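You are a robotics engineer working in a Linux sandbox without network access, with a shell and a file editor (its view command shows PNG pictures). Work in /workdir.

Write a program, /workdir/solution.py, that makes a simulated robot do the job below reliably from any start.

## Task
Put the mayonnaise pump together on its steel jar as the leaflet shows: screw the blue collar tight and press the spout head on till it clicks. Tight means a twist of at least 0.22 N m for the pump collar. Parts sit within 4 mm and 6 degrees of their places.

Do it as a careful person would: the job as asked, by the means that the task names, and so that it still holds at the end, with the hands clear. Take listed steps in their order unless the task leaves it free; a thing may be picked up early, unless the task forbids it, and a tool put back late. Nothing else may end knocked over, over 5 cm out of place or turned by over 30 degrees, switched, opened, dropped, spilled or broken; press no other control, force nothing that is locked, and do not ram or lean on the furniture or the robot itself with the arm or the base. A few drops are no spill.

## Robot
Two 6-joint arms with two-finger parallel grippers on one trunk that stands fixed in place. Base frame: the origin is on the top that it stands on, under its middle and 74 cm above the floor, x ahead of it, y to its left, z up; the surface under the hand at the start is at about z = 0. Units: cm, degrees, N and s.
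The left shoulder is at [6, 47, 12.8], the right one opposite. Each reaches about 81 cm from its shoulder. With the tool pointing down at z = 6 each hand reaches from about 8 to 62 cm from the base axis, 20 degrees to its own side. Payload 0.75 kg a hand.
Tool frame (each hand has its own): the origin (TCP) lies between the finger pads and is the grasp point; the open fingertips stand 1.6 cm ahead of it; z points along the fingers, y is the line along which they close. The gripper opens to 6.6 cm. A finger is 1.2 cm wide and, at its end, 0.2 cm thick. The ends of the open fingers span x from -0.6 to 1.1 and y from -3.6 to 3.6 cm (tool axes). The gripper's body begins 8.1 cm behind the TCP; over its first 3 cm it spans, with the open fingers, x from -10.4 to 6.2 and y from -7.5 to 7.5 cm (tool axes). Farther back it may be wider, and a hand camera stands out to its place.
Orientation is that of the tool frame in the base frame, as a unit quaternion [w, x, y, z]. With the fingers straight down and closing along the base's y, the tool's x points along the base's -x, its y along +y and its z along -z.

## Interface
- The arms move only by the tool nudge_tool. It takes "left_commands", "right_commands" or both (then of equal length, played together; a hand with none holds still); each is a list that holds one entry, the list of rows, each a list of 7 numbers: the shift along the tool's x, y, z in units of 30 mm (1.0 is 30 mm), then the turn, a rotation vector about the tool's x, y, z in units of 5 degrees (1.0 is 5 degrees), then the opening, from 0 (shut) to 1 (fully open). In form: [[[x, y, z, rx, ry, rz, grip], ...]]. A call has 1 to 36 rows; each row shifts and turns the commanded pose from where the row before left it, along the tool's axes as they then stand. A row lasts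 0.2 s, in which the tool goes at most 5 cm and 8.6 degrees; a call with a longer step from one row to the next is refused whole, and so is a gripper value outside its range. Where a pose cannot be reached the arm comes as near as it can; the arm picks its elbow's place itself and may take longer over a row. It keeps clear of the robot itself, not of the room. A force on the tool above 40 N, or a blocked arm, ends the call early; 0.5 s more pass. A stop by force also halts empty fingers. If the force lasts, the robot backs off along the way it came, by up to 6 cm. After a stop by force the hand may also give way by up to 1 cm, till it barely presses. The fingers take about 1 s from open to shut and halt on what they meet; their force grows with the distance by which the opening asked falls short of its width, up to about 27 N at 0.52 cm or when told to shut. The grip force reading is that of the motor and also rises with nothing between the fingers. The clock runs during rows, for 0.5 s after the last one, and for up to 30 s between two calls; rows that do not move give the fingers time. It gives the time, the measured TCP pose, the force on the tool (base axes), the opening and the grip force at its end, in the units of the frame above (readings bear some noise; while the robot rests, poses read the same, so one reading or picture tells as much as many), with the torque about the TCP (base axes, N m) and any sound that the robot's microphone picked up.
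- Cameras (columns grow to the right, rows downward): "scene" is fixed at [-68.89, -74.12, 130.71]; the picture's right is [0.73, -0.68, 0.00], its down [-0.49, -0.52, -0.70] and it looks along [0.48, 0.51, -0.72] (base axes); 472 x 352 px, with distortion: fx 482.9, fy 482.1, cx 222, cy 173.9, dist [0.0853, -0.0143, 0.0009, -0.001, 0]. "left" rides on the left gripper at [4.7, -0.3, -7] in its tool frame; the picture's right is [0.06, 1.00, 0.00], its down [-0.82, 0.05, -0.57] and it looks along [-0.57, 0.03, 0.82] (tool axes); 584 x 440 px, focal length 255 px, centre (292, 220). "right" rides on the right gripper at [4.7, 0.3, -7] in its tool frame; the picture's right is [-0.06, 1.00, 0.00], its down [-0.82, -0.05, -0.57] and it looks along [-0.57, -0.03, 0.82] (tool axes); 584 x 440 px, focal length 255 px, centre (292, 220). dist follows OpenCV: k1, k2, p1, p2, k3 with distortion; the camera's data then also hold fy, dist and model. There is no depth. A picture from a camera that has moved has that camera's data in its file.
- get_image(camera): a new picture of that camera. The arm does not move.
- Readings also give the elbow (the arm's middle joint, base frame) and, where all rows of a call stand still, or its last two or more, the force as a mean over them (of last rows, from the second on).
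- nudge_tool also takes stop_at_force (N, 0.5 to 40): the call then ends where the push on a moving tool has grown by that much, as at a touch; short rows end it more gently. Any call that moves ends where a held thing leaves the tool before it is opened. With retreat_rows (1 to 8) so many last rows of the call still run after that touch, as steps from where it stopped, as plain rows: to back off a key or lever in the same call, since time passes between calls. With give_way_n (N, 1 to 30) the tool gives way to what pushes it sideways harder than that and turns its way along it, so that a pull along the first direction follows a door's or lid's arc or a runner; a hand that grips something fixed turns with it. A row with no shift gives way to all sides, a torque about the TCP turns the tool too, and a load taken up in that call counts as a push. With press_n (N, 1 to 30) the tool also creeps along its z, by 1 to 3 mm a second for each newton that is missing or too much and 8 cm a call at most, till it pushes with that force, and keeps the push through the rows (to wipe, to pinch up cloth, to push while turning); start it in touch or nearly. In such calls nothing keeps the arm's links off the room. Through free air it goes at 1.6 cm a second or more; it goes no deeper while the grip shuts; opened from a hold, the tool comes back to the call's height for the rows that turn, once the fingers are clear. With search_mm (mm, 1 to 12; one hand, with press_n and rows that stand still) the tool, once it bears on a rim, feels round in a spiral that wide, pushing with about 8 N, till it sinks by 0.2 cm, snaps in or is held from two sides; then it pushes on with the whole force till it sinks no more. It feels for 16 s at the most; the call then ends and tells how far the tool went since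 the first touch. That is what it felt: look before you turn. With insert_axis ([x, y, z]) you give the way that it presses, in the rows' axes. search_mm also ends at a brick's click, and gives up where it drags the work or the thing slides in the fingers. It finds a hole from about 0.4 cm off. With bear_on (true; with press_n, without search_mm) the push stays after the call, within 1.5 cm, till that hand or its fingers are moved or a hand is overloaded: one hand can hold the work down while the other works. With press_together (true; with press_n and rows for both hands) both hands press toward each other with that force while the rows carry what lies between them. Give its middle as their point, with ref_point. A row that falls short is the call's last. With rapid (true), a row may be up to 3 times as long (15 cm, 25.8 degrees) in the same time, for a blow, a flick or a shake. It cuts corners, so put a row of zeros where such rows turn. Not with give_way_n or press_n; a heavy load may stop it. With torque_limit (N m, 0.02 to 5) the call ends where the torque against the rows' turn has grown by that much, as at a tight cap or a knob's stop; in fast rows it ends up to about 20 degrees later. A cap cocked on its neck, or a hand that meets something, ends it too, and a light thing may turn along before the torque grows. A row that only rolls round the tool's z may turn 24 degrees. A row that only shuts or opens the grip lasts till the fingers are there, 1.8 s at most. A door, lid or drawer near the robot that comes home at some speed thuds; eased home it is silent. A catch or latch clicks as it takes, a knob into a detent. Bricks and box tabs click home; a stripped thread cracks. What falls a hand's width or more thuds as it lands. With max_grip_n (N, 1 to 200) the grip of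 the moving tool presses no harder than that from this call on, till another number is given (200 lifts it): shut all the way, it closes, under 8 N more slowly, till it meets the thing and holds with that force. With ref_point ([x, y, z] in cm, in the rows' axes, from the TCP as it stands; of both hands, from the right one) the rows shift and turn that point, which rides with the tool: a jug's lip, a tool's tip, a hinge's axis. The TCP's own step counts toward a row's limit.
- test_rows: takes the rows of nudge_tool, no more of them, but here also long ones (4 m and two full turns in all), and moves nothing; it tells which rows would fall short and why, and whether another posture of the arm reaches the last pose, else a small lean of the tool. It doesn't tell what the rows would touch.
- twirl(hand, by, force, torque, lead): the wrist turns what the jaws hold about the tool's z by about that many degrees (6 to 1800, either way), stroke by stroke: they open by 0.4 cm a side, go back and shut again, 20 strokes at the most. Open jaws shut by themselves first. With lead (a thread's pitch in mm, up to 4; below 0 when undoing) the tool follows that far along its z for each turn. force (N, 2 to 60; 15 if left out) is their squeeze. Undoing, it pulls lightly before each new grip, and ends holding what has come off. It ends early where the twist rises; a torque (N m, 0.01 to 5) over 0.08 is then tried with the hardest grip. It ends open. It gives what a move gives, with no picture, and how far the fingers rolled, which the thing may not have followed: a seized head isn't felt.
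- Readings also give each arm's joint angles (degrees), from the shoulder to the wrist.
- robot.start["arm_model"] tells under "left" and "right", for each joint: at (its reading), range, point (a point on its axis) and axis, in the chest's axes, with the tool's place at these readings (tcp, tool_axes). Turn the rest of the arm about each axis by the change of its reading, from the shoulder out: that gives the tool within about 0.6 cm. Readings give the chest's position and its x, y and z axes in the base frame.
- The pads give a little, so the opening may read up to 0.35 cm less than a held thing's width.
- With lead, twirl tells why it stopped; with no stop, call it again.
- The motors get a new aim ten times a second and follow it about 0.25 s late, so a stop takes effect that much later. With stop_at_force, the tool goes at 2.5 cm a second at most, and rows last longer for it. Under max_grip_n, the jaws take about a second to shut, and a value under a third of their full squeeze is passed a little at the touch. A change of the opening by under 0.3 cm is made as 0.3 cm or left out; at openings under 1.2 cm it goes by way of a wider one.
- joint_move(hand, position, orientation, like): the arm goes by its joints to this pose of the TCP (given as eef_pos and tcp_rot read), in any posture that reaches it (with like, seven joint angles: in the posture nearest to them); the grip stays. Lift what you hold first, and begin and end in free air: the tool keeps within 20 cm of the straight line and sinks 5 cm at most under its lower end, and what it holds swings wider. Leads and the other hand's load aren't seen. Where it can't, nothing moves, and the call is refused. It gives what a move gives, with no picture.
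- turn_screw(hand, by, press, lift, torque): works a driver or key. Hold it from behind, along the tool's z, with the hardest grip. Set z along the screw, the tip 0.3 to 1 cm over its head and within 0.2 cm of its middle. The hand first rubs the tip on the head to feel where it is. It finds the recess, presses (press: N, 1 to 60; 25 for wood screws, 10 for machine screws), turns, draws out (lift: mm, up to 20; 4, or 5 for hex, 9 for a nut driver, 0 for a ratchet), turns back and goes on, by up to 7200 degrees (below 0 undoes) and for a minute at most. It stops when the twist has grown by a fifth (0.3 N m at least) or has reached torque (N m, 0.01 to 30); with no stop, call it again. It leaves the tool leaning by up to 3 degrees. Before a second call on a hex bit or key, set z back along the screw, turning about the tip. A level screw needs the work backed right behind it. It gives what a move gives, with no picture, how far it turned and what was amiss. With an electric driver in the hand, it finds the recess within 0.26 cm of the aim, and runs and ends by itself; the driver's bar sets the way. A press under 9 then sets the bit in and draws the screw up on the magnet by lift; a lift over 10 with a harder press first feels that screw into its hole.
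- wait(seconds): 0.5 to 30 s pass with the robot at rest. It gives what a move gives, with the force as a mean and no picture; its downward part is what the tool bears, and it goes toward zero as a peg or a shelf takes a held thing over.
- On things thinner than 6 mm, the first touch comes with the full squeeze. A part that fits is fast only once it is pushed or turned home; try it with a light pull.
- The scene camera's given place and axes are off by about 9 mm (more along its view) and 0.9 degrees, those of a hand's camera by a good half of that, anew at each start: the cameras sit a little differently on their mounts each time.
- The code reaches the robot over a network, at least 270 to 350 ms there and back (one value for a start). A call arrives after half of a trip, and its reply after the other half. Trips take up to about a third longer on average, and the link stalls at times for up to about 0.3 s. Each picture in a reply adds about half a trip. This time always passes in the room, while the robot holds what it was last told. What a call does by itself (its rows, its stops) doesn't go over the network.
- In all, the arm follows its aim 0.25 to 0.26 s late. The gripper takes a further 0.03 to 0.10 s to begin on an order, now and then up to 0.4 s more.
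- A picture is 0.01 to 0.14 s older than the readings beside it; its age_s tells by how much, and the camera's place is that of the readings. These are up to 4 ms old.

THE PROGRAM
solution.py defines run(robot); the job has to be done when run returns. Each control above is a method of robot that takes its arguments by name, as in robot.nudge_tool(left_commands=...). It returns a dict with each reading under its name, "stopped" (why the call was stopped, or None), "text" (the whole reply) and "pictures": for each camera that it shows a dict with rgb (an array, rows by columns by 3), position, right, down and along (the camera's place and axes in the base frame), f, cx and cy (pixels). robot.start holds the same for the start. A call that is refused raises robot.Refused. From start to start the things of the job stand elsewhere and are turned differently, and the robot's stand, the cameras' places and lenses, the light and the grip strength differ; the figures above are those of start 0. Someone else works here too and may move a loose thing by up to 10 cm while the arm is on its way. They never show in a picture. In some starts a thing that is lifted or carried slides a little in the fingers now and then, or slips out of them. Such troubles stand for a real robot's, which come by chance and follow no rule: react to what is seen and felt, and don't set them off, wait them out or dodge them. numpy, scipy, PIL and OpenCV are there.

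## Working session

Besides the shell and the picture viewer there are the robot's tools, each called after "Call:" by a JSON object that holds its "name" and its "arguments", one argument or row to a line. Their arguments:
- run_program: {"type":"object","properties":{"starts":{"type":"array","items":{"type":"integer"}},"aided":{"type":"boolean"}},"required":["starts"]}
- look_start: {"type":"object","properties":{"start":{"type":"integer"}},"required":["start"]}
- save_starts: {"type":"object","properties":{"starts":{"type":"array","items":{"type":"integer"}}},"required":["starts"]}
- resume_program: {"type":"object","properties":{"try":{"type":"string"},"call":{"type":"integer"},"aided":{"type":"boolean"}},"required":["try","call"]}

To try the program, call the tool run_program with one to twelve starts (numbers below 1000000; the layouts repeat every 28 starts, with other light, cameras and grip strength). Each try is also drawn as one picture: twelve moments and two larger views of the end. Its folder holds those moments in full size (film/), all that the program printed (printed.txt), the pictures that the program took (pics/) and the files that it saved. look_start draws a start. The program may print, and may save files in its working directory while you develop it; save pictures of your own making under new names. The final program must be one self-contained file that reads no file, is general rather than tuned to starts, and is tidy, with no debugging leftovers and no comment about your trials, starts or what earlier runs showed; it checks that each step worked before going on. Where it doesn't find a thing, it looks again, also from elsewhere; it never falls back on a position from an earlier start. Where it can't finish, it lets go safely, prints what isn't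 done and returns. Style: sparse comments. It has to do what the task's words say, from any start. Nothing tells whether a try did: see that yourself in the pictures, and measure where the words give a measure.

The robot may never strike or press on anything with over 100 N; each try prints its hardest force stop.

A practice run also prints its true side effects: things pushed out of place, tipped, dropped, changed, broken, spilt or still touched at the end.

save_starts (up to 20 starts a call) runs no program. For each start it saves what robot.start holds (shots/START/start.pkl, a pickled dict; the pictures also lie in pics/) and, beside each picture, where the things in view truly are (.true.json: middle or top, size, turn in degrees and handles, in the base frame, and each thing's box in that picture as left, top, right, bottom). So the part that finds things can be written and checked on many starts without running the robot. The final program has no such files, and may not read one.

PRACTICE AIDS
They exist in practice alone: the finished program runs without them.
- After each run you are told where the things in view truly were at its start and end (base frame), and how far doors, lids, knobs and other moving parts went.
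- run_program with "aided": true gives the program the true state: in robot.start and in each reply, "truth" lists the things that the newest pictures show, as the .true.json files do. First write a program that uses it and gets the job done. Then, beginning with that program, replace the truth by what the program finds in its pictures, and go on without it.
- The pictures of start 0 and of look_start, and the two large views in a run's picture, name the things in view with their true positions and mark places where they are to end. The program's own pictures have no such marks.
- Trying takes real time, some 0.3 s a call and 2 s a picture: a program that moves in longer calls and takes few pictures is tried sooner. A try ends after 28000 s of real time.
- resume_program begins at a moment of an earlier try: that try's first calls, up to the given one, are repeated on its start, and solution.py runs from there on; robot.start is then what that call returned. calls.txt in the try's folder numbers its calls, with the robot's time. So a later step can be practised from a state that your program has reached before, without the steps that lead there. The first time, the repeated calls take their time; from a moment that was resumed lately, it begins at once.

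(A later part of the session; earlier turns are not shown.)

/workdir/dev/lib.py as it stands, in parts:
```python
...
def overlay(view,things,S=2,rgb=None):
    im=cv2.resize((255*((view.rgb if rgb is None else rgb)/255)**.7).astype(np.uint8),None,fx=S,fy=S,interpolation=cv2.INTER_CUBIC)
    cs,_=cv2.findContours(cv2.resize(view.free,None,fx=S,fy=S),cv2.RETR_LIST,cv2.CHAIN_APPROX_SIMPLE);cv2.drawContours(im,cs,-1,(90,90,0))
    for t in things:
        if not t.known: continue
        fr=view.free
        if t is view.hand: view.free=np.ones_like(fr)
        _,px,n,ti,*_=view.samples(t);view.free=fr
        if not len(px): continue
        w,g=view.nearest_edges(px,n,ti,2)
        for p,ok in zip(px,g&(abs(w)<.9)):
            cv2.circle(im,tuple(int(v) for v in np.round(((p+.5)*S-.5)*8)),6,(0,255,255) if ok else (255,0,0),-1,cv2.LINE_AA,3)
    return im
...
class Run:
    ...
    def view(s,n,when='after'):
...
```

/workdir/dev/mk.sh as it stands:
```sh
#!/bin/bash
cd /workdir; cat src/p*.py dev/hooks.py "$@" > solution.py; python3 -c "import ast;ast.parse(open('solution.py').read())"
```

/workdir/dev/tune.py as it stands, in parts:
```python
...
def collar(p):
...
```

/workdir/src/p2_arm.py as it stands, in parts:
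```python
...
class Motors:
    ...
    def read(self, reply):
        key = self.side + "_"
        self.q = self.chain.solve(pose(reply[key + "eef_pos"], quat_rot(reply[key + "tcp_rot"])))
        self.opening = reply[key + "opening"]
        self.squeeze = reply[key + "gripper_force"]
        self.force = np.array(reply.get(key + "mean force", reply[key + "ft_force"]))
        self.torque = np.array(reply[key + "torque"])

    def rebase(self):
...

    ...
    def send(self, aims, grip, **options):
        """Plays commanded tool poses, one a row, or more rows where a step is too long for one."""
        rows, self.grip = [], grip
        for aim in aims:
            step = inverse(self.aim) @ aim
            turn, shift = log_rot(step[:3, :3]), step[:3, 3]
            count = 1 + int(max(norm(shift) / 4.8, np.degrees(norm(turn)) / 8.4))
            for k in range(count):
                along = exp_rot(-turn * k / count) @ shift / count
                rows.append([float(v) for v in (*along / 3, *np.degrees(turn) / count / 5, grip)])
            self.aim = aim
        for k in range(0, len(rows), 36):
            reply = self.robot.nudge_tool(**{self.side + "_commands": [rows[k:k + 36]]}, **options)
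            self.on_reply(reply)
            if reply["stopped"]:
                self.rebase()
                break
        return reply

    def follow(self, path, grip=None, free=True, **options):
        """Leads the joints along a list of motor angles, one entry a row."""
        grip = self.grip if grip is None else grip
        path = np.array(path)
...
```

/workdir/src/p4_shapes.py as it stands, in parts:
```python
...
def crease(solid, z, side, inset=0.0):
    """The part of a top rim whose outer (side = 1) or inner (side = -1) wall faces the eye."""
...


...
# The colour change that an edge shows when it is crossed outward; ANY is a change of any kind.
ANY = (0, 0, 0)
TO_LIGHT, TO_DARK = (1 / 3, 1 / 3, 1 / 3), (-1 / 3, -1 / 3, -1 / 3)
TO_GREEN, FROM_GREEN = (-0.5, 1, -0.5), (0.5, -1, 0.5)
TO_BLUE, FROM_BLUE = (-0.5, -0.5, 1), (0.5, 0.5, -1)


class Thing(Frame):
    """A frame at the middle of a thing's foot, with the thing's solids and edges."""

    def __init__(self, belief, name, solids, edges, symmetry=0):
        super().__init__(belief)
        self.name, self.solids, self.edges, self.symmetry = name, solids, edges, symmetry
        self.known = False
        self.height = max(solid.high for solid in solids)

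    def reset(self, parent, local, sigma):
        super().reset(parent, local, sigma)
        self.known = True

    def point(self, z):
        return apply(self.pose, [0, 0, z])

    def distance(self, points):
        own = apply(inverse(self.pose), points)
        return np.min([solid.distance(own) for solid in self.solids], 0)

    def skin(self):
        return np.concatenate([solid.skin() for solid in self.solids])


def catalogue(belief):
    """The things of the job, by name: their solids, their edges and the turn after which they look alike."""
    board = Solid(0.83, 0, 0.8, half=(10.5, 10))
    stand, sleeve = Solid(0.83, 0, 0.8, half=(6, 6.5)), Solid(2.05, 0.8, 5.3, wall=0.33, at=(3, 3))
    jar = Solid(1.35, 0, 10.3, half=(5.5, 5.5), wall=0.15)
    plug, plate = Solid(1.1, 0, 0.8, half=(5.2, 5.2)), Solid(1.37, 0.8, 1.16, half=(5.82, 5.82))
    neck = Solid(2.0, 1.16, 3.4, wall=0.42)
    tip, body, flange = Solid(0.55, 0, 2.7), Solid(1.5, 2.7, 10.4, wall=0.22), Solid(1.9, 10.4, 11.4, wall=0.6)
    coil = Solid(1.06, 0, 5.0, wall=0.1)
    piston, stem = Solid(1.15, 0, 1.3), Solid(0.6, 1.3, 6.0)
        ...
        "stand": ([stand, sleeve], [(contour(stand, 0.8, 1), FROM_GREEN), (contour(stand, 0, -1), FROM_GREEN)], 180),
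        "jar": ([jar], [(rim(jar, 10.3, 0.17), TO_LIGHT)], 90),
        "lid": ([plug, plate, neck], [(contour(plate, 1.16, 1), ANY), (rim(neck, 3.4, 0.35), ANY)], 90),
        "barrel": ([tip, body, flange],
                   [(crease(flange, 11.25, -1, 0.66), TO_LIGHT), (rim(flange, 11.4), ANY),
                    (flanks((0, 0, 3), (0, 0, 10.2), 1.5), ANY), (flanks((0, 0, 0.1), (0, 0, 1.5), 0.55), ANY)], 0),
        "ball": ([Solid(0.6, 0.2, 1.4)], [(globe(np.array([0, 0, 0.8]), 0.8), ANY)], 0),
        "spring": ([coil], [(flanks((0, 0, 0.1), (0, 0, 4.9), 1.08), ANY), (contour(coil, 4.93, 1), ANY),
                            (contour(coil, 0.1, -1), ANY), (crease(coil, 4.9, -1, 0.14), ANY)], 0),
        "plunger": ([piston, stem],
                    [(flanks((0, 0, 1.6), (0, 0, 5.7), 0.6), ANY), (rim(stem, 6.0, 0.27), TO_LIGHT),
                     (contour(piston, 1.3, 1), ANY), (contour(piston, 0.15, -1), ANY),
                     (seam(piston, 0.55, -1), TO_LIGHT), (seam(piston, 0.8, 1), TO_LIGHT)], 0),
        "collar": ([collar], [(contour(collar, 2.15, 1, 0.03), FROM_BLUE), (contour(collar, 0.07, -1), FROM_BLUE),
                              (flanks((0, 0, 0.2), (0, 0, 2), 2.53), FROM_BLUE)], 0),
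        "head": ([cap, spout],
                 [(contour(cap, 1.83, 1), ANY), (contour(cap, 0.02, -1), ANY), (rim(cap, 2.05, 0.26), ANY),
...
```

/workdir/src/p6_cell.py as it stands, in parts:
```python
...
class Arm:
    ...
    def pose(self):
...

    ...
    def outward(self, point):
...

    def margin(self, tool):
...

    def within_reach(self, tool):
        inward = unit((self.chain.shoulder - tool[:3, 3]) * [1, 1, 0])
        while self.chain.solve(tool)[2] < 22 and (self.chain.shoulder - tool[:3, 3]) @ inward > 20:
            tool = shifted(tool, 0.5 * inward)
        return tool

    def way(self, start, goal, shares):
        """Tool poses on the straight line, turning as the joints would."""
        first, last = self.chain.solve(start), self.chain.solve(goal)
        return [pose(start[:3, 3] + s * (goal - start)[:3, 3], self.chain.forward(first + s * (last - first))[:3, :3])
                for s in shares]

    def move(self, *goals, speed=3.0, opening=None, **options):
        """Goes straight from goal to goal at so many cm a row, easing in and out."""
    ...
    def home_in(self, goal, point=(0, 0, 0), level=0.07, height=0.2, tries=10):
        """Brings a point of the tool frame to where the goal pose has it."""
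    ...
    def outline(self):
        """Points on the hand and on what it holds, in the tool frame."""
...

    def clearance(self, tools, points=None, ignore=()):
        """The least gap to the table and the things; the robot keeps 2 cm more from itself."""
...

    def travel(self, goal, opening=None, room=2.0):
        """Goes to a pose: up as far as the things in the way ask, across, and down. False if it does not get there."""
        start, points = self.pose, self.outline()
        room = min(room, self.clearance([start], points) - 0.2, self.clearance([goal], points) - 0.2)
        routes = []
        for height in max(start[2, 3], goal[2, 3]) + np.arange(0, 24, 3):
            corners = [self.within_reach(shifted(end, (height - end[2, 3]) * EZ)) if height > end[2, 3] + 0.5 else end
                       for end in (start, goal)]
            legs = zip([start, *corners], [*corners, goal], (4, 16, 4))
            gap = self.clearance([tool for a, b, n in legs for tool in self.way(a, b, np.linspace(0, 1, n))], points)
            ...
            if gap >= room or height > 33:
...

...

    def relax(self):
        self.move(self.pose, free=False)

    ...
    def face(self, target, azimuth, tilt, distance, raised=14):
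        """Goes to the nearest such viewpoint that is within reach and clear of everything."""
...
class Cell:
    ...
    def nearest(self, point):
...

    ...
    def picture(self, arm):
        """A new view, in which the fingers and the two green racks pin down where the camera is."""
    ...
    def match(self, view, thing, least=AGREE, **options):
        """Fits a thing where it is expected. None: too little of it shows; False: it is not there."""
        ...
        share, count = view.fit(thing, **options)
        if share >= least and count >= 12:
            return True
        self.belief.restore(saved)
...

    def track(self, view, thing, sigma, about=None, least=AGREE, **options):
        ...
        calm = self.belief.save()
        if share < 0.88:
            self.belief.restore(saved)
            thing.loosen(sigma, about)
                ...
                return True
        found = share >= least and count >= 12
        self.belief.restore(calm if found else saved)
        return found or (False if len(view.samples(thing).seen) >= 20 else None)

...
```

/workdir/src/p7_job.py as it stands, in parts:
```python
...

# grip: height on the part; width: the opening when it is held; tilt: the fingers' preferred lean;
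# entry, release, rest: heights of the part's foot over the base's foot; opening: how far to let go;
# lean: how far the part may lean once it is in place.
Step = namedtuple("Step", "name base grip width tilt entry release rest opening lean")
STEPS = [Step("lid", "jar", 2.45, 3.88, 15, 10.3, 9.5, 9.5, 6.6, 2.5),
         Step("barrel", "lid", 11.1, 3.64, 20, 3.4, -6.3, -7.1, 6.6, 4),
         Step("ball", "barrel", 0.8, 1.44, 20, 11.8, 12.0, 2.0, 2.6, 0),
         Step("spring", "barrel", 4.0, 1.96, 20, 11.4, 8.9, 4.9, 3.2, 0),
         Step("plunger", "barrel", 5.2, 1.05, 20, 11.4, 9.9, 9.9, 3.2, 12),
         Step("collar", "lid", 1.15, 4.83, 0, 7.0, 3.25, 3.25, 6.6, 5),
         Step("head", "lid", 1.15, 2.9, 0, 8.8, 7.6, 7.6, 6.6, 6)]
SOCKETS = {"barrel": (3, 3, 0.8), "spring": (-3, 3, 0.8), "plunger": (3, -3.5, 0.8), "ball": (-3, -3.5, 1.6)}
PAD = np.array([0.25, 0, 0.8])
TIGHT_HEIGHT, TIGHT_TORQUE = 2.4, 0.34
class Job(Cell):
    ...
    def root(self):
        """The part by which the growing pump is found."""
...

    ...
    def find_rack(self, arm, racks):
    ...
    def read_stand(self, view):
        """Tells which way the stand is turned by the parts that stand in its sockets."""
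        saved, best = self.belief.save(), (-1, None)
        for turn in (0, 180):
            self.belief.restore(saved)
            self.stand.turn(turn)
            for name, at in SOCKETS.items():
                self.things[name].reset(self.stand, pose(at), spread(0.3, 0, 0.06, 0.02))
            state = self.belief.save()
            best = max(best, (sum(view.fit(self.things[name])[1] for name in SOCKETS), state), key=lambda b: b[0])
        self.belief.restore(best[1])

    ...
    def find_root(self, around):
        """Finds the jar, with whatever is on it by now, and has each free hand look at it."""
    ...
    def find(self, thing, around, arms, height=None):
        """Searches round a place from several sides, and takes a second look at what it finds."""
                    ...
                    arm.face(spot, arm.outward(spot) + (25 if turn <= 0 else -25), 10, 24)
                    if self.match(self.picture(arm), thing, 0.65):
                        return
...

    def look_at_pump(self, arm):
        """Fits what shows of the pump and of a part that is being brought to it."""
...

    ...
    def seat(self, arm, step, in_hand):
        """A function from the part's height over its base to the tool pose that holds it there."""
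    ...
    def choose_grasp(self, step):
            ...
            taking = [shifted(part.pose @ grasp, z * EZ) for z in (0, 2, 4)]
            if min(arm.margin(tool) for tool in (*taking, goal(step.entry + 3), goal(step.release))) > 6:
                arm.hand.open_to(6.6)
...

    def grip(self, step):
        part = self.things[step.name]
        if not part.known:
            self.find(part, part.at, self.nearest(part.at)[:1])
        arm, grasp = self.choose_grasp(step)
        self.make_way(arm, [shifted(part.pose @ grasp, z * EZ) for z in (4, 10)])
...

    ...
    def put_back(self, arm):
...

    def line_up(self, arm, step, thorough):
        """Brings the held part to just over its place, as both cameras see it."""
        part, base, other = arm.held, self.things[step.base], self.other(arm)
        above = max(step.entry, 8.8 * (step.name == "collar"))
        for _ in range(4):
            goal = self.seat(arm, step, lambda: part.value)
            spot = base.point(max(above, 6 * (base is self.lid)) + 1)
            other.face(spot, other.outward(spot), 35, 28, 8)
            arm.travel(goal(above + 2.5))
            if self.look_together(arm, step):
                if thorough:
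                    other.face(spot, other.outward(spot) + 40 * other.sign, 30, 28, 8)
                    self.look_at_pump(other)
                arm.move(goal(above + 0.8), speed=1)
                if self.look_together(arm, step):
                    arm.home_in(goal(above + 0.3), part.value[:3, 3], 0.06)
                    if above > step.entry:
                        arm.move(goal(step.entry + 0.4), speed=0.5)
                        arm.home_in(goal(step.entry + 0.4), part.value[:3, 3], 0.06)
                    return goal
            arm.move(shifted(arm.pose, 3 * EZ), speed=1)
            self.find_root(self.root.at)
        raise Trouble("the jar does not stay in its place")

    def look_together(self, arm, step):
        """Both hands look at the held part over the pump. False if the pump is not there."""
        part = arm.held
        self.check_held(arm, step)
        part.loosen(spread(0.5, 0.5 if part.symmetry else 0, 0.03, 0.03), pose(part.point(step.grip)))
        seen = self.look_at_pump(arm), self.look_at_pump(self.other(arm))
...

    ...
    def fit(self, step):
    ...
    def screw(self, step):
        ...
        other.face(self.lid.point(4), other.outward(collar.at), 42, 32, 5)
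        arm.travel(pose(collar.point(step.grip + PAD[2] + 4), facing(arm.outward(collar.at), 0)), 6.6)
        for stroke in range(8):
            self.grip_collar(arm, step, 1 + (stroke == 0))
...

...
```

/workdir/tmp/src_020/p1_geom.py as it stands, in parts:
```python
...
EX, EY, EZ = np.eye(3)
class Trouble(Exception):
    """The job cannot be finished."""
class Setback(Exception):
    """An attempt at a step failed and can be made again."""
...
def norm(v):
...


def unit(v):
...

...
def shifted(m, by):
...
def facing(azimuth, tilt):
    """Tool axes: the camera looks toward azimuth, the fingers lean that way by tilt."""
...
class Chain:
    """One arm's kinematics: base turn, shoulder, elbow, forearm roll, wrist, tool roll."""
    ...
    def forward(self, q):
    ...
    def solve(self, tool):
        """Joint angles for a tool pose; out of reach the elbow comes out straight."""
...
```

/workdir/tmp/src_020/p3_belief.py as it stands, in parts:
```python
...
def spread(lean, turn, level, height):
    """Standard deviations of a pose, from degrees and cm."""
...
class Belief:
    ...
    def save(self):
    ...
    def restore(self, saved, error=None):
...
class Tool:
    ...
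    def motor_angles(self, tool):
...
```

```bash
cd /workdir; sed -i 's/if not t.known: continue/if not t.known or not t.edges: continue/' dev/lib.py
python3 - <<'E'
import re
def sub(f,a,b,n=1):
    s=open(f).read();assert s.count(a)>=1,(f,a);open(f,'w').write(s.replace(a,b) if n==0 else s.replace(a,b,n))
f='src/p2_arm.py'
sub(f,'''            if reply["stopped"]:
                self.rebase()
                break
        return reply
''','''            if reply["stopped"]:
                self.rebase()
                break
            if f"{self.side} hand out of reach" in reply["text"]:
                self.aim = self.chain.forward(self.q + self.bias)
                return {**reply, "stopped": "out of reach"}
        return reply
''')
sub(f,'''        self.squeeze = reply[key + "gripper_force"]
''','')
f='src/p6_cell.py'
sub(f,'''    def within_reach(self, tool):
        inward = unit((self.chain.shoulder - tool[:3, 3]) * [1, 1, 0])
        while self.chain.solve(tool)[2] < 22 and (self.chain.shoulder - tool[:3, 3]) @ inward > 20:
            tool = shifted(tool, 0.5 * inward)
        return tool
''','''    def within_reach(self, tool):
        """Draws a pose toward the shoulder till elbow and wrist are off their ends."""
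        inward = unit((self.chain.shoulder - tool[:3, 3]) * [1, 1, 0])
        while (self.chain.shoulder - tool[:3, 3]) @ inward > 20:
            q = self.tool.motor_angles(tool)
            if q[2] > Chain.LOW[2] + 6 and q[4] < Chain.HIGH[4] - 3:
                break
            tool = shifted(tool, 0.5 * inward)
        return tool
''')
s=open(f).read()
a=s.index('    def travel(');b=s.index('    def relax(')
s=s[:a]+'''    def route(self, goal, room):
        """The corners of a way to a pose: up as far as things ask, across, and down. None if there is no way."""
        start, points, routes = self.pose, self.outline(), []
        room = min(room, self.clearance([start, goal], points) - 0.2)
        for rise in range(0, 24, 3):
            height = max(start[2, 3], goal[2, 3]) + rise
            corners = [self.within_reach(shifted(end, (height - end[2, 3]) * EZ)) if height > end[2, 3] + 0.5 else end
                       for end in (start, goal)]
            legs = zip([start, *corners], [*corners, goal], (4, 16, 4))
            gap = self.clearance([tool for a, b, n in legs for tool in self.way(a, b, np.linspace(0, 1, n))], points)
            if gap > min(room, 0) - 0.3:
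                routes.append((min(gap, room) - 0.05 * rise, [c for c in corners if c is not start and c is not goal]))
            if gap >= room or height > 33:
                break
        return max(routes, key=lambda route: route[0])[1] if routes else None

    def travel(self, goal, opening=None, room=2.0, insist=True):
        """Goes to a pose, sending the other hand off if it bars the way. False if it does not get there."""
        corners = self.route(goal, room)
        if corners is None and insist:
            self.cell.other(self).park(insist=False)
            corners = self.route(goal, room)
        if corners is None or self.move(*corners, goal, opening=opening)["stopped"]:
            return False
        if norm((goal - self.pose)[:3, 3]) > 1:
            self.move(goal, speed=1.5)
        return norm((goal - self.pose)[:3, 3]) < 1

    def park(self, insist=True):
        self.travel(pose([19, 27 * self.sign, 26], facing(-55 * self.sign, 0)), None if self.held else 6.6, insist=insist)

'''+s[b:]
open(f,'w').write(s)
sub(f,'''        if share < 0.88:
''','''        if share < thing.crisp:
''')
sub(f,"found = share >= least and count >= 12\n","found = share >= min(least, thing.crisp) and count >= 12\n")
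sub(f,"if share >= least and count >= 12:\n            return True","if share >= least and count >= 12:\n            return True")
f='src/p4_shapes.py'
sub(f,'''    """A frame at the middle of a thing's foot, with the thing's solids and edges."""

    def __init__(self, belief, name, solids, edges, symmetry=0):
        super().__init__(belief)
        self.name, self.solids, self.edges, self.symmetry = name, solids, edges, symmetry
''','''    """A frame at the middle of a thing's foot, with the thing's solids and edges.

    symmetry: the turn after which it looks alike (0: round); crisp: the share of its edge points that agree
    with a picture when its pose is right.
    """

    def __init__(self, belief, name, solids, edges, symmetry=0, crisp=0.88):
        super().__init__(belief)
        self.name, self.solids, self.edges, self.symmetry, self.crisp = name, solids, edges, symmetry, crisp
''')
sub(f,"(crease(coil, 4.9, -1, 0.14), ANY)], 0),","(crease(coil, 4.9, -1, 0.14), ANY)], 0, 0.45),")
sub(f,'''    """The things of the job, by name: their solids, their edges and the turn after which they look alike."""''','''    """The things of the job, by name."""''')
sub(f,"TO_LIGHT, TO_DARK = (1 / 3, 1 / 3, 1 / 3), (-1 / 3, -1 / 3, -1 / 3)\nTO_GREEN, FROM_GREEN = (-0.5, 1, -0.5), (0.5, -1, 0.5)\nTO_BLUE, FROM_BLUE = (-0.5, -0.5, 1), (0.5, 0.5, -1)\n","")
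sub(f,"ANY = (0, 0, 0)\n","ANY, TO_LIGHT, FROM_GREEN, FROM_BLUE = (0, 0, 0), (1 / 3, 1 / 3, 1 / 3), (0.5, -1, 0.5), (0.5, 0.5, -1)\n")
f='src/p7_job.py'
s=open(f).read()
a=s.index('# grip: height');b=s.index('SOCKETS =')
s=s[:a]+'''# grip: height on the part; width: the opening when it is held; tilt: the fingers' preferred lean;
# free, entry, release, rest: heights of the part's foot over its base's foot, where it passes over
# everything, first meets its place, is let go and ends; opening: how far to let go;
# lean: how far the part may lean once it is in place.
Step = namedtuple("Step", "name base grip width tilt free entry release rest opening lean")
STEPS = [Step("lid", "jar", 2.45, 3.88, 15, 10.3, 10.3, 9.5, 9.5, 6.6, 2.5),
         Step("barrel", "lid", 11.1, 3.64, 20, 3.4, 3.4, -6.3, -7.1, 6.6, 4),
         Step("ball", "barrel", 0.8, 1.44, 20, 11.8, 11.8, 12.0, 2.0, 2.6, 0),
         Step("spring", "barrel", 4.0, 1.96, 20, 11.4, 11.4, 8.9, 4.9, 3.2, 0),
         Step("plunger", "barrel", 5.2, 1.05, 20, 11.4, 11.4, 9.9, 9.9, 3.2, 12),
         Step("collar", "lid", 1.15, 4.83, 0, 8.8, 7.0, 3.25, 3.25, 6.6, 5),
         Step("head", "lid", 1.15, 2.9, 0, 8.8, 8.8, 7.6, 7.6, 6.6, 6)]
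'''+s[b:]
open(f,'w').write(s)
sub(f,"goal(step.entry + 3), goal(step.release))) > 6","goal(step.free + 3), goal(step.release))) > 6")
s=open(f).read()
a=s.index('    def line_up(');b=s.index('    def look_together(')
s=s[:a]+'''    def line_up(self, arm, step, thorough):
        """Brings the held part to just over its place, as both cameras see it."""
        part, base, other = arm.held, self.things[step.base], self.other(arm)
        for _ in range(4):
            goal = self.seat(arm, step, lambda: part.value)
            if arm.margin(goal(step.free + 1)) < 1:
                if step.name in SOCKETS:
                    raise Trouble("the jar is out of reach")
                self.put_back(arm)
                raise Setback(f"the jar is out of reach with this grip on the {step.name}")
            spot = base.point(max(step.free, 6 * (base is self.lid)) + 1)
            other.face(spot, other.outward(spot), 35, 28, 8)
            arrived = arm.travel(arm.within_reach(goal(step.free + 2.5)))
            if self.look_together(arm, step) and arrived:
                if thorough:
                    other.face(spot, other.outward(spot) + 40 * other.sign, 30, 28, 8)
                    self.look_at_pump(other)
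                arm.move(goal(step.free + 0.8), speed=1)
                if self.look_together(arm, step):
                    arm.home_in(goal(step.free + 0.3), part.value[:3, 3], 0.06)
                    if step.free > step.entry:
                        arm.move(goal(step.entry + 0.4), speed=0.5)
                        arm.home_in(goal(step.entry + 0.4), part.value[:3, 3], 0.06)
                    return goal
            arm.move(arm.within_reach(shifted(arm.pose, 3 * EZ)), speed=1)
            self.find_root(self.root.at)
        raise Trouble(f"the {step.name} could not be lined up with the jar")

'''+s[b:]
open(f,'w').write(s)
sub(f,'''        if not part.known:
            self.find(part, part.at, self.nearest(part.at)[:1])
''','''        if not part.known:
            self.find_again(part)
''')
sub(f,'''    def look_at_pump(self, arm):''','''    def find_again(self, part):
        """Looks for a part in its socket, if it has one, and then round the place where it was last seen."""
        around = part.at
        if part.name in SOCKETS:
            arm = self.nearest(self.stand.at)[0]
            self.find_rack(arm, [self.stand])
            if self.match(self.picture(arm), part):
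                return
        self.find(part, around, self.nearest(around)[:1])

    def look_at_pump(self, arm):''')
sub(f,'''        saved, best = self.belief.save(), (-1, None)
        for turn in (0, 180):
            self.belief.restore(saved)
            self.stand.turn(turn)
            for name, at in SOCKETS.items():
                self.things[name].reset(self.stand, pose(at), spread(0.3, 0, 0.06, 0.02))
            state = self.belief.save()
            best = max(best, (sum(view.fit(self.things[name])[1] for name in SOCKETS), state), key=lambda b: b[0])
''','''        parts = [self.things[name] for name in SOCKETS if name not in self.done]
        saved, best = self.belief.save(), (-1, None)
        for turn in (0, 180):
            self.belief.restore(saved)
            self.stand.turn(turn)
            for part in parts:
                part.reset(self.stand, pose(SOCKETS[part.name]), spread(0.3, 0, 0.06, 0.02))
            state = self.belief.save()
            best = max(best, (sum(view.fit(part)[1] for part in parts), state), key=lambda entry: entry[0])
''')
sub(f,'''if self.match(self.picture(arm), thing, 0.65):''','''if self.match(self.picture(arm), thing, min(0.65, thing.crisp)):''')
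sub(f,'''        arm.travel(pose(collar.point(step.grip + PAD[2] + 4), facing(arm.outward(collar.at), 0)), 6.6)
''','''        if not arm.travel(pose(collar.point(step.grip + PAD[2] + 4), facing(arm.outward(collar.at), 0)), 6.6):
            raise Setback("the hand did not get to the collar")
''')
E
grep -n "squeeze" src/*.py dev/hooks.py dev/full.py; grep -n "make_way" src/*.py
```

```text
src/p6_cell.py:175:    def make_way(self, arm, tools):
src/p7_job.py:221:        self.make_way(arm, [shifted(part.pose @ grasp, z * EZ) for z in (4, 10)])
src/p7_job.py:403:            self.make_way(arm, [goal])
```

```bash
cd /workdir; dev/mk.sh dev/full.py
```

```text
(no output)
```

Call:
{"name": "run_program", "arguments": {
  "starts": [45,49,53,56,62,63,64,65,66,67,68,69],
  "aided": true
}}

```text
start 45: the program ran to its end; ended at 809 s after 375 calls; force stops 0; side effects: none; picture: runs/025_start45/film.png
truly, at the start (base frame, cm): pump jar middle [13.0, -0.4, 5.2], turned -90.0 degrees; pump lid middle [13.9, 24.4, 2.5], turned -84.0 degrees; pump barrel middle [15.0, -28.0, 6.5], turned -90.0 degrees; valve ball middle [8.5, -22.0, 2.4], turned -90.0 degrees; pump spring middle [15.0, -22.0, 3.3], turned -90.0 degrees; pump plunger middle [8.5, -28.0, 3.8], turned -90.0 degrees; pump collar middle [4.0, 23.4, 1.9], turned -84.0 degrees; spout head middle [11.6, 13.6, 1.9], turned -84.0 degrees; draining stand middle [12.0, -25.0, 2.7], turned -90.0 degrees; mayonnaise pump leaflet middle [41.2, -0.6, 13.3], turned -96.0 degrees
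truly, at the end (base frame, cm): pump jar middle [13.0, -0.4, 5.2], turned -90.0 degrees; pump lid middle [12.9, -0.4, 11.2], turned -91.0 degrees; pump plunger middle [13.0, -0.4, 15.3], turned -58.0 degrees; pump collar middle [12.9, -0.4, 13.0], turned -79.0 degrees; spout head middle [9.6, -0.3, 18.1], turned -92.0 degrees; draining stand middle [11.9, -25.0, 2.7], turned -90.0 degrees; draining board middle [11.3, 20.6, 0.4], turned -84.0 degrees; mayonnaise pump leaflet middle [41.2, -0.6, 13.3], turned -96.0 degrees

start 49: the program ran to its end; ended at 898 s after 429 calls; force stops 0; side effects: none; picture: runs/025_start49/film.png
truly, at the start (base frame, cm): pump jar middle [13.9, -8.0, 5.2], turned -115.0 degrees; pump lid middle [14.0, 24.5, 2.5], turned -87.0 degrees; pump barrel middle [14.1, -28.0, 6.5], turned -90.0 degrees; pump spring middle [14.1, -22.0, 3.3], turned -90.0 degrees; pump plunger middle [7.6, -28.1, 3.8], turned -90.0 degrees; pump collar middle [4.0, 24.0, 1.9], turned -87.0 degrees; spout head middle [11.2, 13.9, 1.9], turned -87.0 degrees; draining stand middle [11.1, -25.0, 2.7], turned -90.0 degrees; mayonnaise pump leaflet middle [39.6, -4.2, 13.3], turned -100.0 degrees; green t-shirt middle [34.2, -72.8, 4.4], its own corners (two of the hem, then the upper outer ends) [[24.7, -73.7, 0.5], [35.2, -70.8, 0.2], [26.1, -85.7, 1.2], [27.2, -66.8, 0.1]], the middle of its top edge [45.3, -76.0, 0.5], 12% lying open
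truly, at the end (base frame, cm): pump jar middle [13.8, -7.9, 5.2], turned -115.0 degrees; pump lid middle [13.8, -7.9, 11.2], turned -115.0 degrees; pump plunger middle [13.9, -7.9, 15.3], turned -67.0 degrees; pump collar middle [13.8, -7.9, 13.0], turned -79.0 degrees; spout head middle [10.8, -6.5, 18.1], turned -115.0 degrees; draining stand middle [11.1, -25.2, 2.7], turned -89.0 degrees; draining board middle [9.5, 23.8, 0.4], turned -90.0 degrees; mayonnaise pump leaflet middle [39.6, -4.2, 13.3], turned -100.0 degrees
truly, parts that move: brown delivery carton left bottom flap turns from 90 (shut) to 0 (open) degrees: 0 at the start, 0 to 0 on the way, 0 at the end; brown delivery carton front bottom flap turns from 90 (shut) to 0 (open) degrees: 0 at the start, 0 to 0 on the way, 0 at the end
the head slid in the fingers; trying again

start 53: the program ran to its end; ended at 803 s after 384 calls; force stops 0; side effects: none; picture: runs/025_start53/film.png
truly, at the start (base frame, cm): pump jar middle [16.6, -2.5, 5.2], turned -79.0 degrees; pump lid middle [19.0, 27.2, 2.5], turned -92.0 degrees; pump barrel middle [20.0, -23.0, 6.5], turned -90.0 degrees; valve ball middle [13.5, -17.0, 2.4], turned -90.0 degrees; pump spring middle [20.0, -17.0, 3.3], turned -90.0 degrees; pump plunger middle [13.5, -23.0, 3.8], turned -90.0 degrees; pump collar middle [9.0, 27.5, 1.9], turned -92.0 degrees; spout head middle [15.2, 16.8, 1.9], turned -92.0 degrees; mayonnaise pump leaflet middle [44.5, 9.6, 13.3], turned -97.0 degrees; draining stand middle [17.0, -20.0, 2.7], turned -90.0 degrees; draining board middle [15.8, 23.8, 0.4], turned -92.0 degrees
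truly, at the end (base frame, cm): pump jar middle [16.6, -2.5, 5.2], turned -80.0 degrees; pump lid middle [16.6, -2.7, 11.2], turned -80.0 degrees; pump plunger middle [16.6, -2.7, 15.3], turned -86.0 degrees; pump collar middle [16.6, -2.7, 13.0], turned -102.0 degrees; spout head middle [13.3, -3.2, 18.1], turned -81.0 degrees; draining stand middle [17.0, -20.0, 2.7], turned -90.0 degrees; draining board middle [15.8, 23.8, 0.4], turned -92.0 degrees; mayonnaise pump leaflet middle [44.5, 9.6, 13.3], turned -97.0 degrees

start 56: the program ran to its end; ended at 803 s after 379 calls; force stops 0; side effects: none; picture: runs/025_start56/film.png
truly, at the start (base frame, cm): pump jar middle [16.1, 3.6, 5.2], turned -104.0 degrees; pump lid middle [19.3, 27.8, 2.5], turned -93.0 degrees; pump barrel middle [20.0, -23.0, 6.5], turned -90.0 degrees; valve ball middle [13.5, -17.0, 2.4], turned -90.0 degrees; pump spring middle [20.0, -17.0, 3.3], turned -90.0 degrees; pump plunger middle [13.5, -23.0, 3.8], turned -90.0 degrees; pump collar middle [9.4, 28.4, 1.9], turned -93.0 degrees; spout head middle [15.4, 17.5, 1.9], turned -93.0 degrees; mayonnaise pump leaflet middle [43.8, 0.6, 13.3], turned -99.0 degrees; draining stand middle [17.0, -20.0, 2.7], turned -90.0 degrees; draining board middle [16.1, 24.5, 0.4], turned -93.0 degrees
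truly, at the end (base frame, cm): pump jar middle [16.1, 3.6, 5.2], turned -104.0 degrees; pump lid middle [16.2, 3.7, 11.2], turned -104.0 degrees; pump plunger middle [16.2, 3.7, 15.3], turned -81.0 degrees; pump collar middle [16.2, 3.7, 13.0], turned -101.0 degrees; spout head middle [12.9, 4.5, 18.1], turned -104.0 degrees; draining board middle [16.1, 24.5, 0.4], turned -93.0 degrees; draining stand middle [16.9, -20.0, 2.7], turned -90.0 degrees; mayonnaise pump leaflet middle [43.8, 0.6, 13.3], turned -99.0 degrees
the head does not sit in its place; trying again

start 62: the program ran to its end; ended at 686 s after 331 calls; force stops 0; side effects: none; picture: runs/025_start62/film.png
truly, at the start (base frame, cm): pump jar middle [16.9, -2.1, 5.2], turned -93.0 degrees; pump lid middle [18.9, 28.8, 2.5], turned -87.0 degrees; pump barrel middle [20.1, -23.1, 6.5], turned -87.0 degrees; valve ball middle [13.4, -17.4, 2.4], turned -87.0 degrees; pump spring middle [19.9, -17.1, 3.3], turned -87.0 degrees; pump plunger middle [13.6, -23.4, 3.8], turned -87.0 degrees; pump collar middle [8.9, 28.2, 1.9], turned -87.0 degrees; spout head middle [16.1, 18.1, 1.9], turned -87.0 degrees; mayonnaise pump leaflet middle [42.1, -1.9, 13.3], turned -101.0 degrees; draining stand middle [17.0, -20.2, 2.7], turned -87.0 degrees; draining board middle [16.1, 25.1, 0.4], turned -87.0 degrees
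truly, at the end (base frame, cm): pump jar middle [16.9, -2.1, 5.2], turned -93.0 degrees; pump lid middle [17.0, -2.2, 11.2], turned -93.0 degrees; pump barrel middle [17.1, -2.2, 8.1], turned -81.0 degrees; pump plunger middle [17.0, -2.1, 15.3], turned -79.0 degrees; pump collar middle [9.1, 28.0, 1.9], turned -94.0 degrees; spout head middle [16.1, 18.1, 1.9], turned -87.0 degrees; draining board middle [16.1, 25.1, 0.4], turned -87.0 degrees; draining stand middle [17.1, -20.3, 2.7], turned -87.0 degrees; mayonnaise pump leaflet middle [42.1, -1.9, 13.3], turned -101.0 degrees
[252] lowered collar False [ 0.11 -0.35  4.34] lean 1.5 yaw 4.0 F [ 2.  -8.9 13.1]
[267] lowered collar False [0.11 0.12 6.79] lean 1.0 yaw 4.2 F [ 1.  -4.2  6.5]
[287] lowered collar False [ 0.13 -0.25  4.22] lean 1.3 yaw 4.4 F [-1.3  6.1  5.1]
[315] lowered collar False [ 0.07 -0.3   4.41] lean 1.6 yaw 4.1 F [-1.7  5.8  4.7]
[316] TROUBLE the collar does not go into its place
[330] NOT DONE ['fit the collar', 'fit the head', 'screw the collar tight']

start 63: the program ran to its end; ended at 809 s after 363 calls; force stops 0; side effects: none; picture: runs/025_start63/film.png
truly, at the start (base frame, cm): pump jar middle [13.9, -1.1, 5.2], turned -120.0 degrees; pump lid middle [13.7, 24.1, 2.5], turned -95.0 degrees; pump barrel middle [15.0, -28.0, 6.5], turned -90.0 degrees; valve ball middle [8.5, -22.0, 2.4], turned -90.0 degrees; pump spring middle [15.0, -22.0, 3.3], turned -90.0 degrees; pump plunger middle [8.5, -28.0, 3.8], turned -90.0 degrees; pump collar middle [3.8, 25.0, 1.9], turned -95.0 degrees; spout head middle [9.4, 14.0, 1.9], turned -95.0 degrees; mayonnaise pump leaflet middle [36.1, 4.1, 13.3], turned -89.0 degrees; draining board middle [10.4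, 20.9, 0.4], turned -95.0 degrees; draining stand middle [12.0, -25.0, 2.7], turned -90.0 degrees
truly, at the end (base frame, cm): pump jar middle [13.9, -1.0, 5.2], turned -120.0 degrees; pump lid middle [13.9, -1.1, 11.2], turned -118.0 degrees; pump plunger middle [14.0, -1.1, 15.3], turned -57.0 degrees; pump collar middle [13.9, -1.1, 13.0], turned -88.0 degrees; spout head middle [11.0, 0.5, 18.2], turned -118.0 degrees; draining stand middle [11.9, -25.0, 2.7], turned -90.0 degrees; draining board middle [10.4, 20.9, 0.4], turned -95.0 degrees; mayonnaise pump leaflet middle [36.1, 4.1, 13.3], turned -89.0 degrees

start 64: the program ran to its end; ended at 777 s after 361 calls; force stops 0; side effects: none; picture: runs/025_start64/film.png
truly, at the start (base frame, cm): pump jar middle [18.6, -1.8, 5.2], turned -104.0 degrees; pump lid middle [19.2, 30.7, 2.5], turned -82.0 degrees; pump barrel middle [20.0, -23.0, 6.5], turned -90.0 degrees; valve ball middle [13.5, -17.0, 2.4], turned -90.0 degrees; pump spring middle [20.0, -17.0, 3.3], turned -90.0 degrees; pump plunger middle [13.5, -23.0, 3.8], turned -90.0 degrees; pump collar middle [9.3, 29.3, 1.9], turned -82.0 degrees; spout head middle [17.3, 19.8, 1.9], turned -82.0 degrees; mayonnaise pump leaflet middle [45.9, -1.0, 13.3], turned -101.0 degrees; draining stand middle [17.0, -20.0, 2.7], turned -90.0 degrees; draining board middle [16.7, 26.8, 0.4], turned -82.0 degrees
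truly, at the end (base frame, cm): pump jar middle [18.6, -1.8, 5.2], turned -104.0 degrees; pump lid middle [18.6, -1.9, 11.2], turned -104.0 degrees; pump plunger middle [18.6, -1.9, 15.3], turned -84.0 degrees; pump collar middle [18.6, -1.9, 13.0], turned -88.0 degrees; spout head middle [15.3, -1.2, 18.2], turned -102.0 degrees; draining stand middle [17.0, -19.9, 2.7], turned -90.0 degrees; draining board middle [16.7, 26.8, 0.4], turned -82.0 degrees; mayonnaise pump leaflet middle [45.9, -1.0, 13.3], turned -101.0 degrees

start 65: the program ran to its end; ended at 747 s after 336 calls; force stops 0; side effects: none; picture: runs/025_start65/film.png
truly, at the start (base frame, cm): pump jar middle [13.6, 0.8, 5.2], turned -115.0 degrees; pump lid middle [14.7, 24.2, 2.5], turned -93.0 degrees; pump barrel middle [15.0, -28.0, 6.5], turned -90.0 degrees; valve ball middle [8.5, -22.0, 2.4], turned -90.0 degrees; pump spring middle [15.0, -22.0, 3.3], turned -90.0 degrees; pump plunger middle [8.5, -28.0, 3.8], turned -90.0 degrees; pump collar middle [4.7, 24.7, 1.9], turned -93.0 degrees; spout head middle [10.7, 13.9, 1.9], turned -93.0 degrees; mayonnaise pump leaflet middle [42.2, -4.1, 13.3], turned -85.0 degrees; draining stand middle [12.0, -25.0, 2.7], turned -90.0 degrees; draining board middle [11.5, 20.8, 0.4], turned -93.0 degrees
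truly, at the end (base frame, cm): pump jar middle [13.7, 0.8, 5.2], turned -116.0 degrees; pump lid middle [13.7, 0.6, 11.2], turned -116.0 degrees; pump plunger middle [13.8, 0.6, 15.3], turned -60.0 degrees; pump collar middle [13.7, 0.6, 13.0], turned -95.0 degrees; spout head middle [10.8, 2.0, 18.2], turned -116.0 degrees; draining stand middle [12.1, -25.0, 2.7], turned -90.0 degrees; draining board middle [11.5, 20.8, 0.4], turned -93.0 degrees; mayonnaise pump leaflet middle [42.2, -4.1, 13.3], turned -85.0 degrees

start 66: the program ran to its end; ended at 754 s after 358 calls; force stops 0; side effects: none; picture: runs/025_start66/film.png
truly, at the start (base frame, cm): pump jar middle [13.7, -7.4, 5.2], turned -102.0 degrees; pump lid middle [14.4, 24.9, 2.5], turned -96.0 degrees; pump barrel middle [14.5, -28.1, 6.5], turned -89.0 degrees; valve ball middle [7.8, -22.3, 2.4], turned -89.0 degrees; pump spring middle [14.3, -22.1, 3.3], turned -89.0 degrees; pump plunger middle [8.0, -28.3, 3.8], turned -89.0 degrees; pump collar middle [4.4, 25.9, 1.9], turned -96.0 degrees; spout head middle [9.9, 14.8, 1.9], turned -96.0 degrees; draining stand middle [11.4, -25.2, 2.7], turned -89.0 degrees; draining board middle [11.0, 21.7, 0.4], turned -96.0 degrees
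truly, at the end (base frame, cm): pump jar middle [13.7, -7.4, 5.2], turned -102.0 degrees; pump lid middle [13.8, -7.5, 11.2], turned -102.0 degrees; pump plunger middle [13.9, -7.5, 15.3], turned -91.0 degrees; pump collar middle [13.8, -7.5, 13.0], turned -89.0 degrees; spout head middle [10.6, -6.9, 18.2], turned -101.0 degrees; draining stand middle [11.3, -25.2, 2.7], turned -88.0 degrees; draining board middle [11.0, 21.7, 0.4], turned -96.0 degrees; mayonnaise pump leaflet middle [34.4, 2.9, 13.3], turned -88.0 degrees

start 67: the program ran to its end; ended at 783 s after 380 calls; force stops 0; side effects: none; picture: runs/025_start67/film.png
truly, at the start (base frame, cm): pump jar middle [17.1, -0.2, 5.2], turned -62.0 degrees; pump lid middle [18.8, 30.5, 2.5], turned -85.0 degrees; pump barrel middle [20.0, -23.0, 6.5], turned -90.0 degrees; valve ball middle [13.5, -17.0, 2.4], turned -90.0 degrees; pump spring middle [20.0, -17.0, 3.3], turned -90.0 degrees; pump plunger middle [13.5, -23.0, 3.8], turned -90.0 degrees; pump collar middle [8.8, 29.7, 1.9], turned -85.0 degrees; spout head middle [16.3, 19.7, 1.9], turned -85.0 degrees; mayonnaise pump leaflet middle [47.3, -1.7, 13.3], turned -84.0 degrees; draining stand middle [17.0, -20.0, 2.7], turned -90.0 degrees; draining board middle [16.1, 26.7, 0.4], turned -85.0 degrees
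truly, at the end (base frame, cm): pump jar middle [17.1, -0.1, 5.2], turned -62.0 degrees; pump lid middle [17.1, -0.1, 11.2], turned -153.0 degrees; pump plunger middle [17.2, -0.1, 15.3], turned -80.0 degrees; pump collar middle [17.1, -0.1, 13.0], turned -93.0 degrees; spout head middle [14.2, -1.7, 18.1], turned -62.0 degrees; draining board middle [16.1, 26.7, 0.4], turned -85.0 degrees; draining stand middle [17.0, -20.0, 2.7], turned -90.0 degrees; mayonnaise pump leaflet middle [47.3, -1.7, 13.3], turned -84.0 degrees

start 68: the program ran to its end; ended at 816 s after 394 calls; force stops 0; side effects: none; picture: runs/025_start68/film.png
truly, at the start (base frame, cm): pump jar middle [14.0, -7.5, 5.2], turned -67.0 degrees; pump lid middle [12.5, 22.2, 2.5], turned -89.0 degrees; pump barrel middle [14.5, -28.1, 6.5], turned -87.0 degrees; valve ball middle [7.7, -22.5, 2.4], turned -87.0 degrees; pump spring middle [14.2, -22.1, 3.3], turned -87.0 degrees; pump plunger middle [8.0, -28.5, 3.8], turned -87.0 degrees; pump collar middle [2.5, 22.1, 1.9], turned -89.0 degrees; spout head middle [9.2, 11.7, 1.9], turned -89.0 degrees; draining stand middle [11.3, -25.3, 2.7], turned -87.0 degrees; green t-shirt middle [34.2, -72.7, 4.4], its own corners (two of the hem, then the upper outer ends) [[24.7, -73.7, 0.5], [35.2, -70.8, 0.2], [26.2, -85.7, 1.2], [27.2, -66.7, 0.1]], the middle of its top edge [45.3, -76.0, 0.5], 12% lying open; mayonnaise pump leaflet middle [38.1, 5.5, 13.3], turned -84.0 degrees
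truly, at the end (base frame, cm): pump jar middle [14.0, -7.5, 5.2], turned -67.0 degrees; pump lid middle [14.1, -7.5, 11.2], turned -67.0 degrees; pump plunger middle [14.2, -7.6, 15.3], turned -93.0 degrees; pump collar middle [14.1, -7.5, 13.0], turned -78.0 degrees; spout head middle [11.1, -8.9, 18.2], turned -67.0 degrees; draining stand middle [11.4, -25.3, 2.7], turned -87.0 degrees; draining board middle [9.5, 18.7, 0.4], turned -89.0 degrees; mayonnaise pump leaflet middle [38.1, 5.5, 13.3], turned -84.0 degrees
[68] lowered lid False [-0.03  0.   10.22] lean 0.8 yaw 0.1 F [-1.4  2.8  2.6]

start 69: the program ran to its end; ended at 790 s after 375 calls; force stops 0; side effects: none; picture: runs/025_start69/film.png
truly, at the start (base frame, cm): pump jar middle [17.0, 4.5, 5.2], turned -103.0 degrees; pump lid middle [19.8, 29.5, 2.5], turned -88.0 degrees; pump barrel middle [20.0, -23.0, 6.5], turned -90.0 degrees; valve ball middle [13.5, -17.0, 2.4], turned -90.0 degrees; pump spring middle [20.0, -17.0, 3.3], turned -90.0 degrees; pump plunger middle [13.5, -23.0, 3.8], turned -90.0 degrees; pump collar middle [9.8, 29.1, 1.9], turned -88.0 degrees; spout head middle [16.9, 18.8, 1.9], turned -88.0 degrees; mayonnaise pump leaflet middle [47.2, -5.8, 13.3], turned -75.0 degrees; draining stand middle [17.0, -20.0, 2.7], turned -90.0 degrees; draining board middle [16.9, 25.8, 0.4], turned -88.0 degrees
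truly, at the end (base frame, cm): pump jar middle [17.1, 4.5, 5.2], turned -103.0 degrees; pump lid middle [17.2, 4.4, 11.2], turned -103.0 degrees; pump plunger middle [17.2, 4.4, 15.3], turned -83.0 degrees; pump collar middle [17.2, 4.4, 13.0], turned -94.0 degrees; spout head middle [14.0, 5.3, 18.1], turned -105.0 degrees; draining board middle [16.9, 25.8, 0.4], turned -88.0 degrees; draining stand middle [17.0, -20.1, 2.7], turned -90.0 degrees; mayonnaise pump leaflet middle [47.2, -5.8, 13.3], turned -75.0 degrees
```

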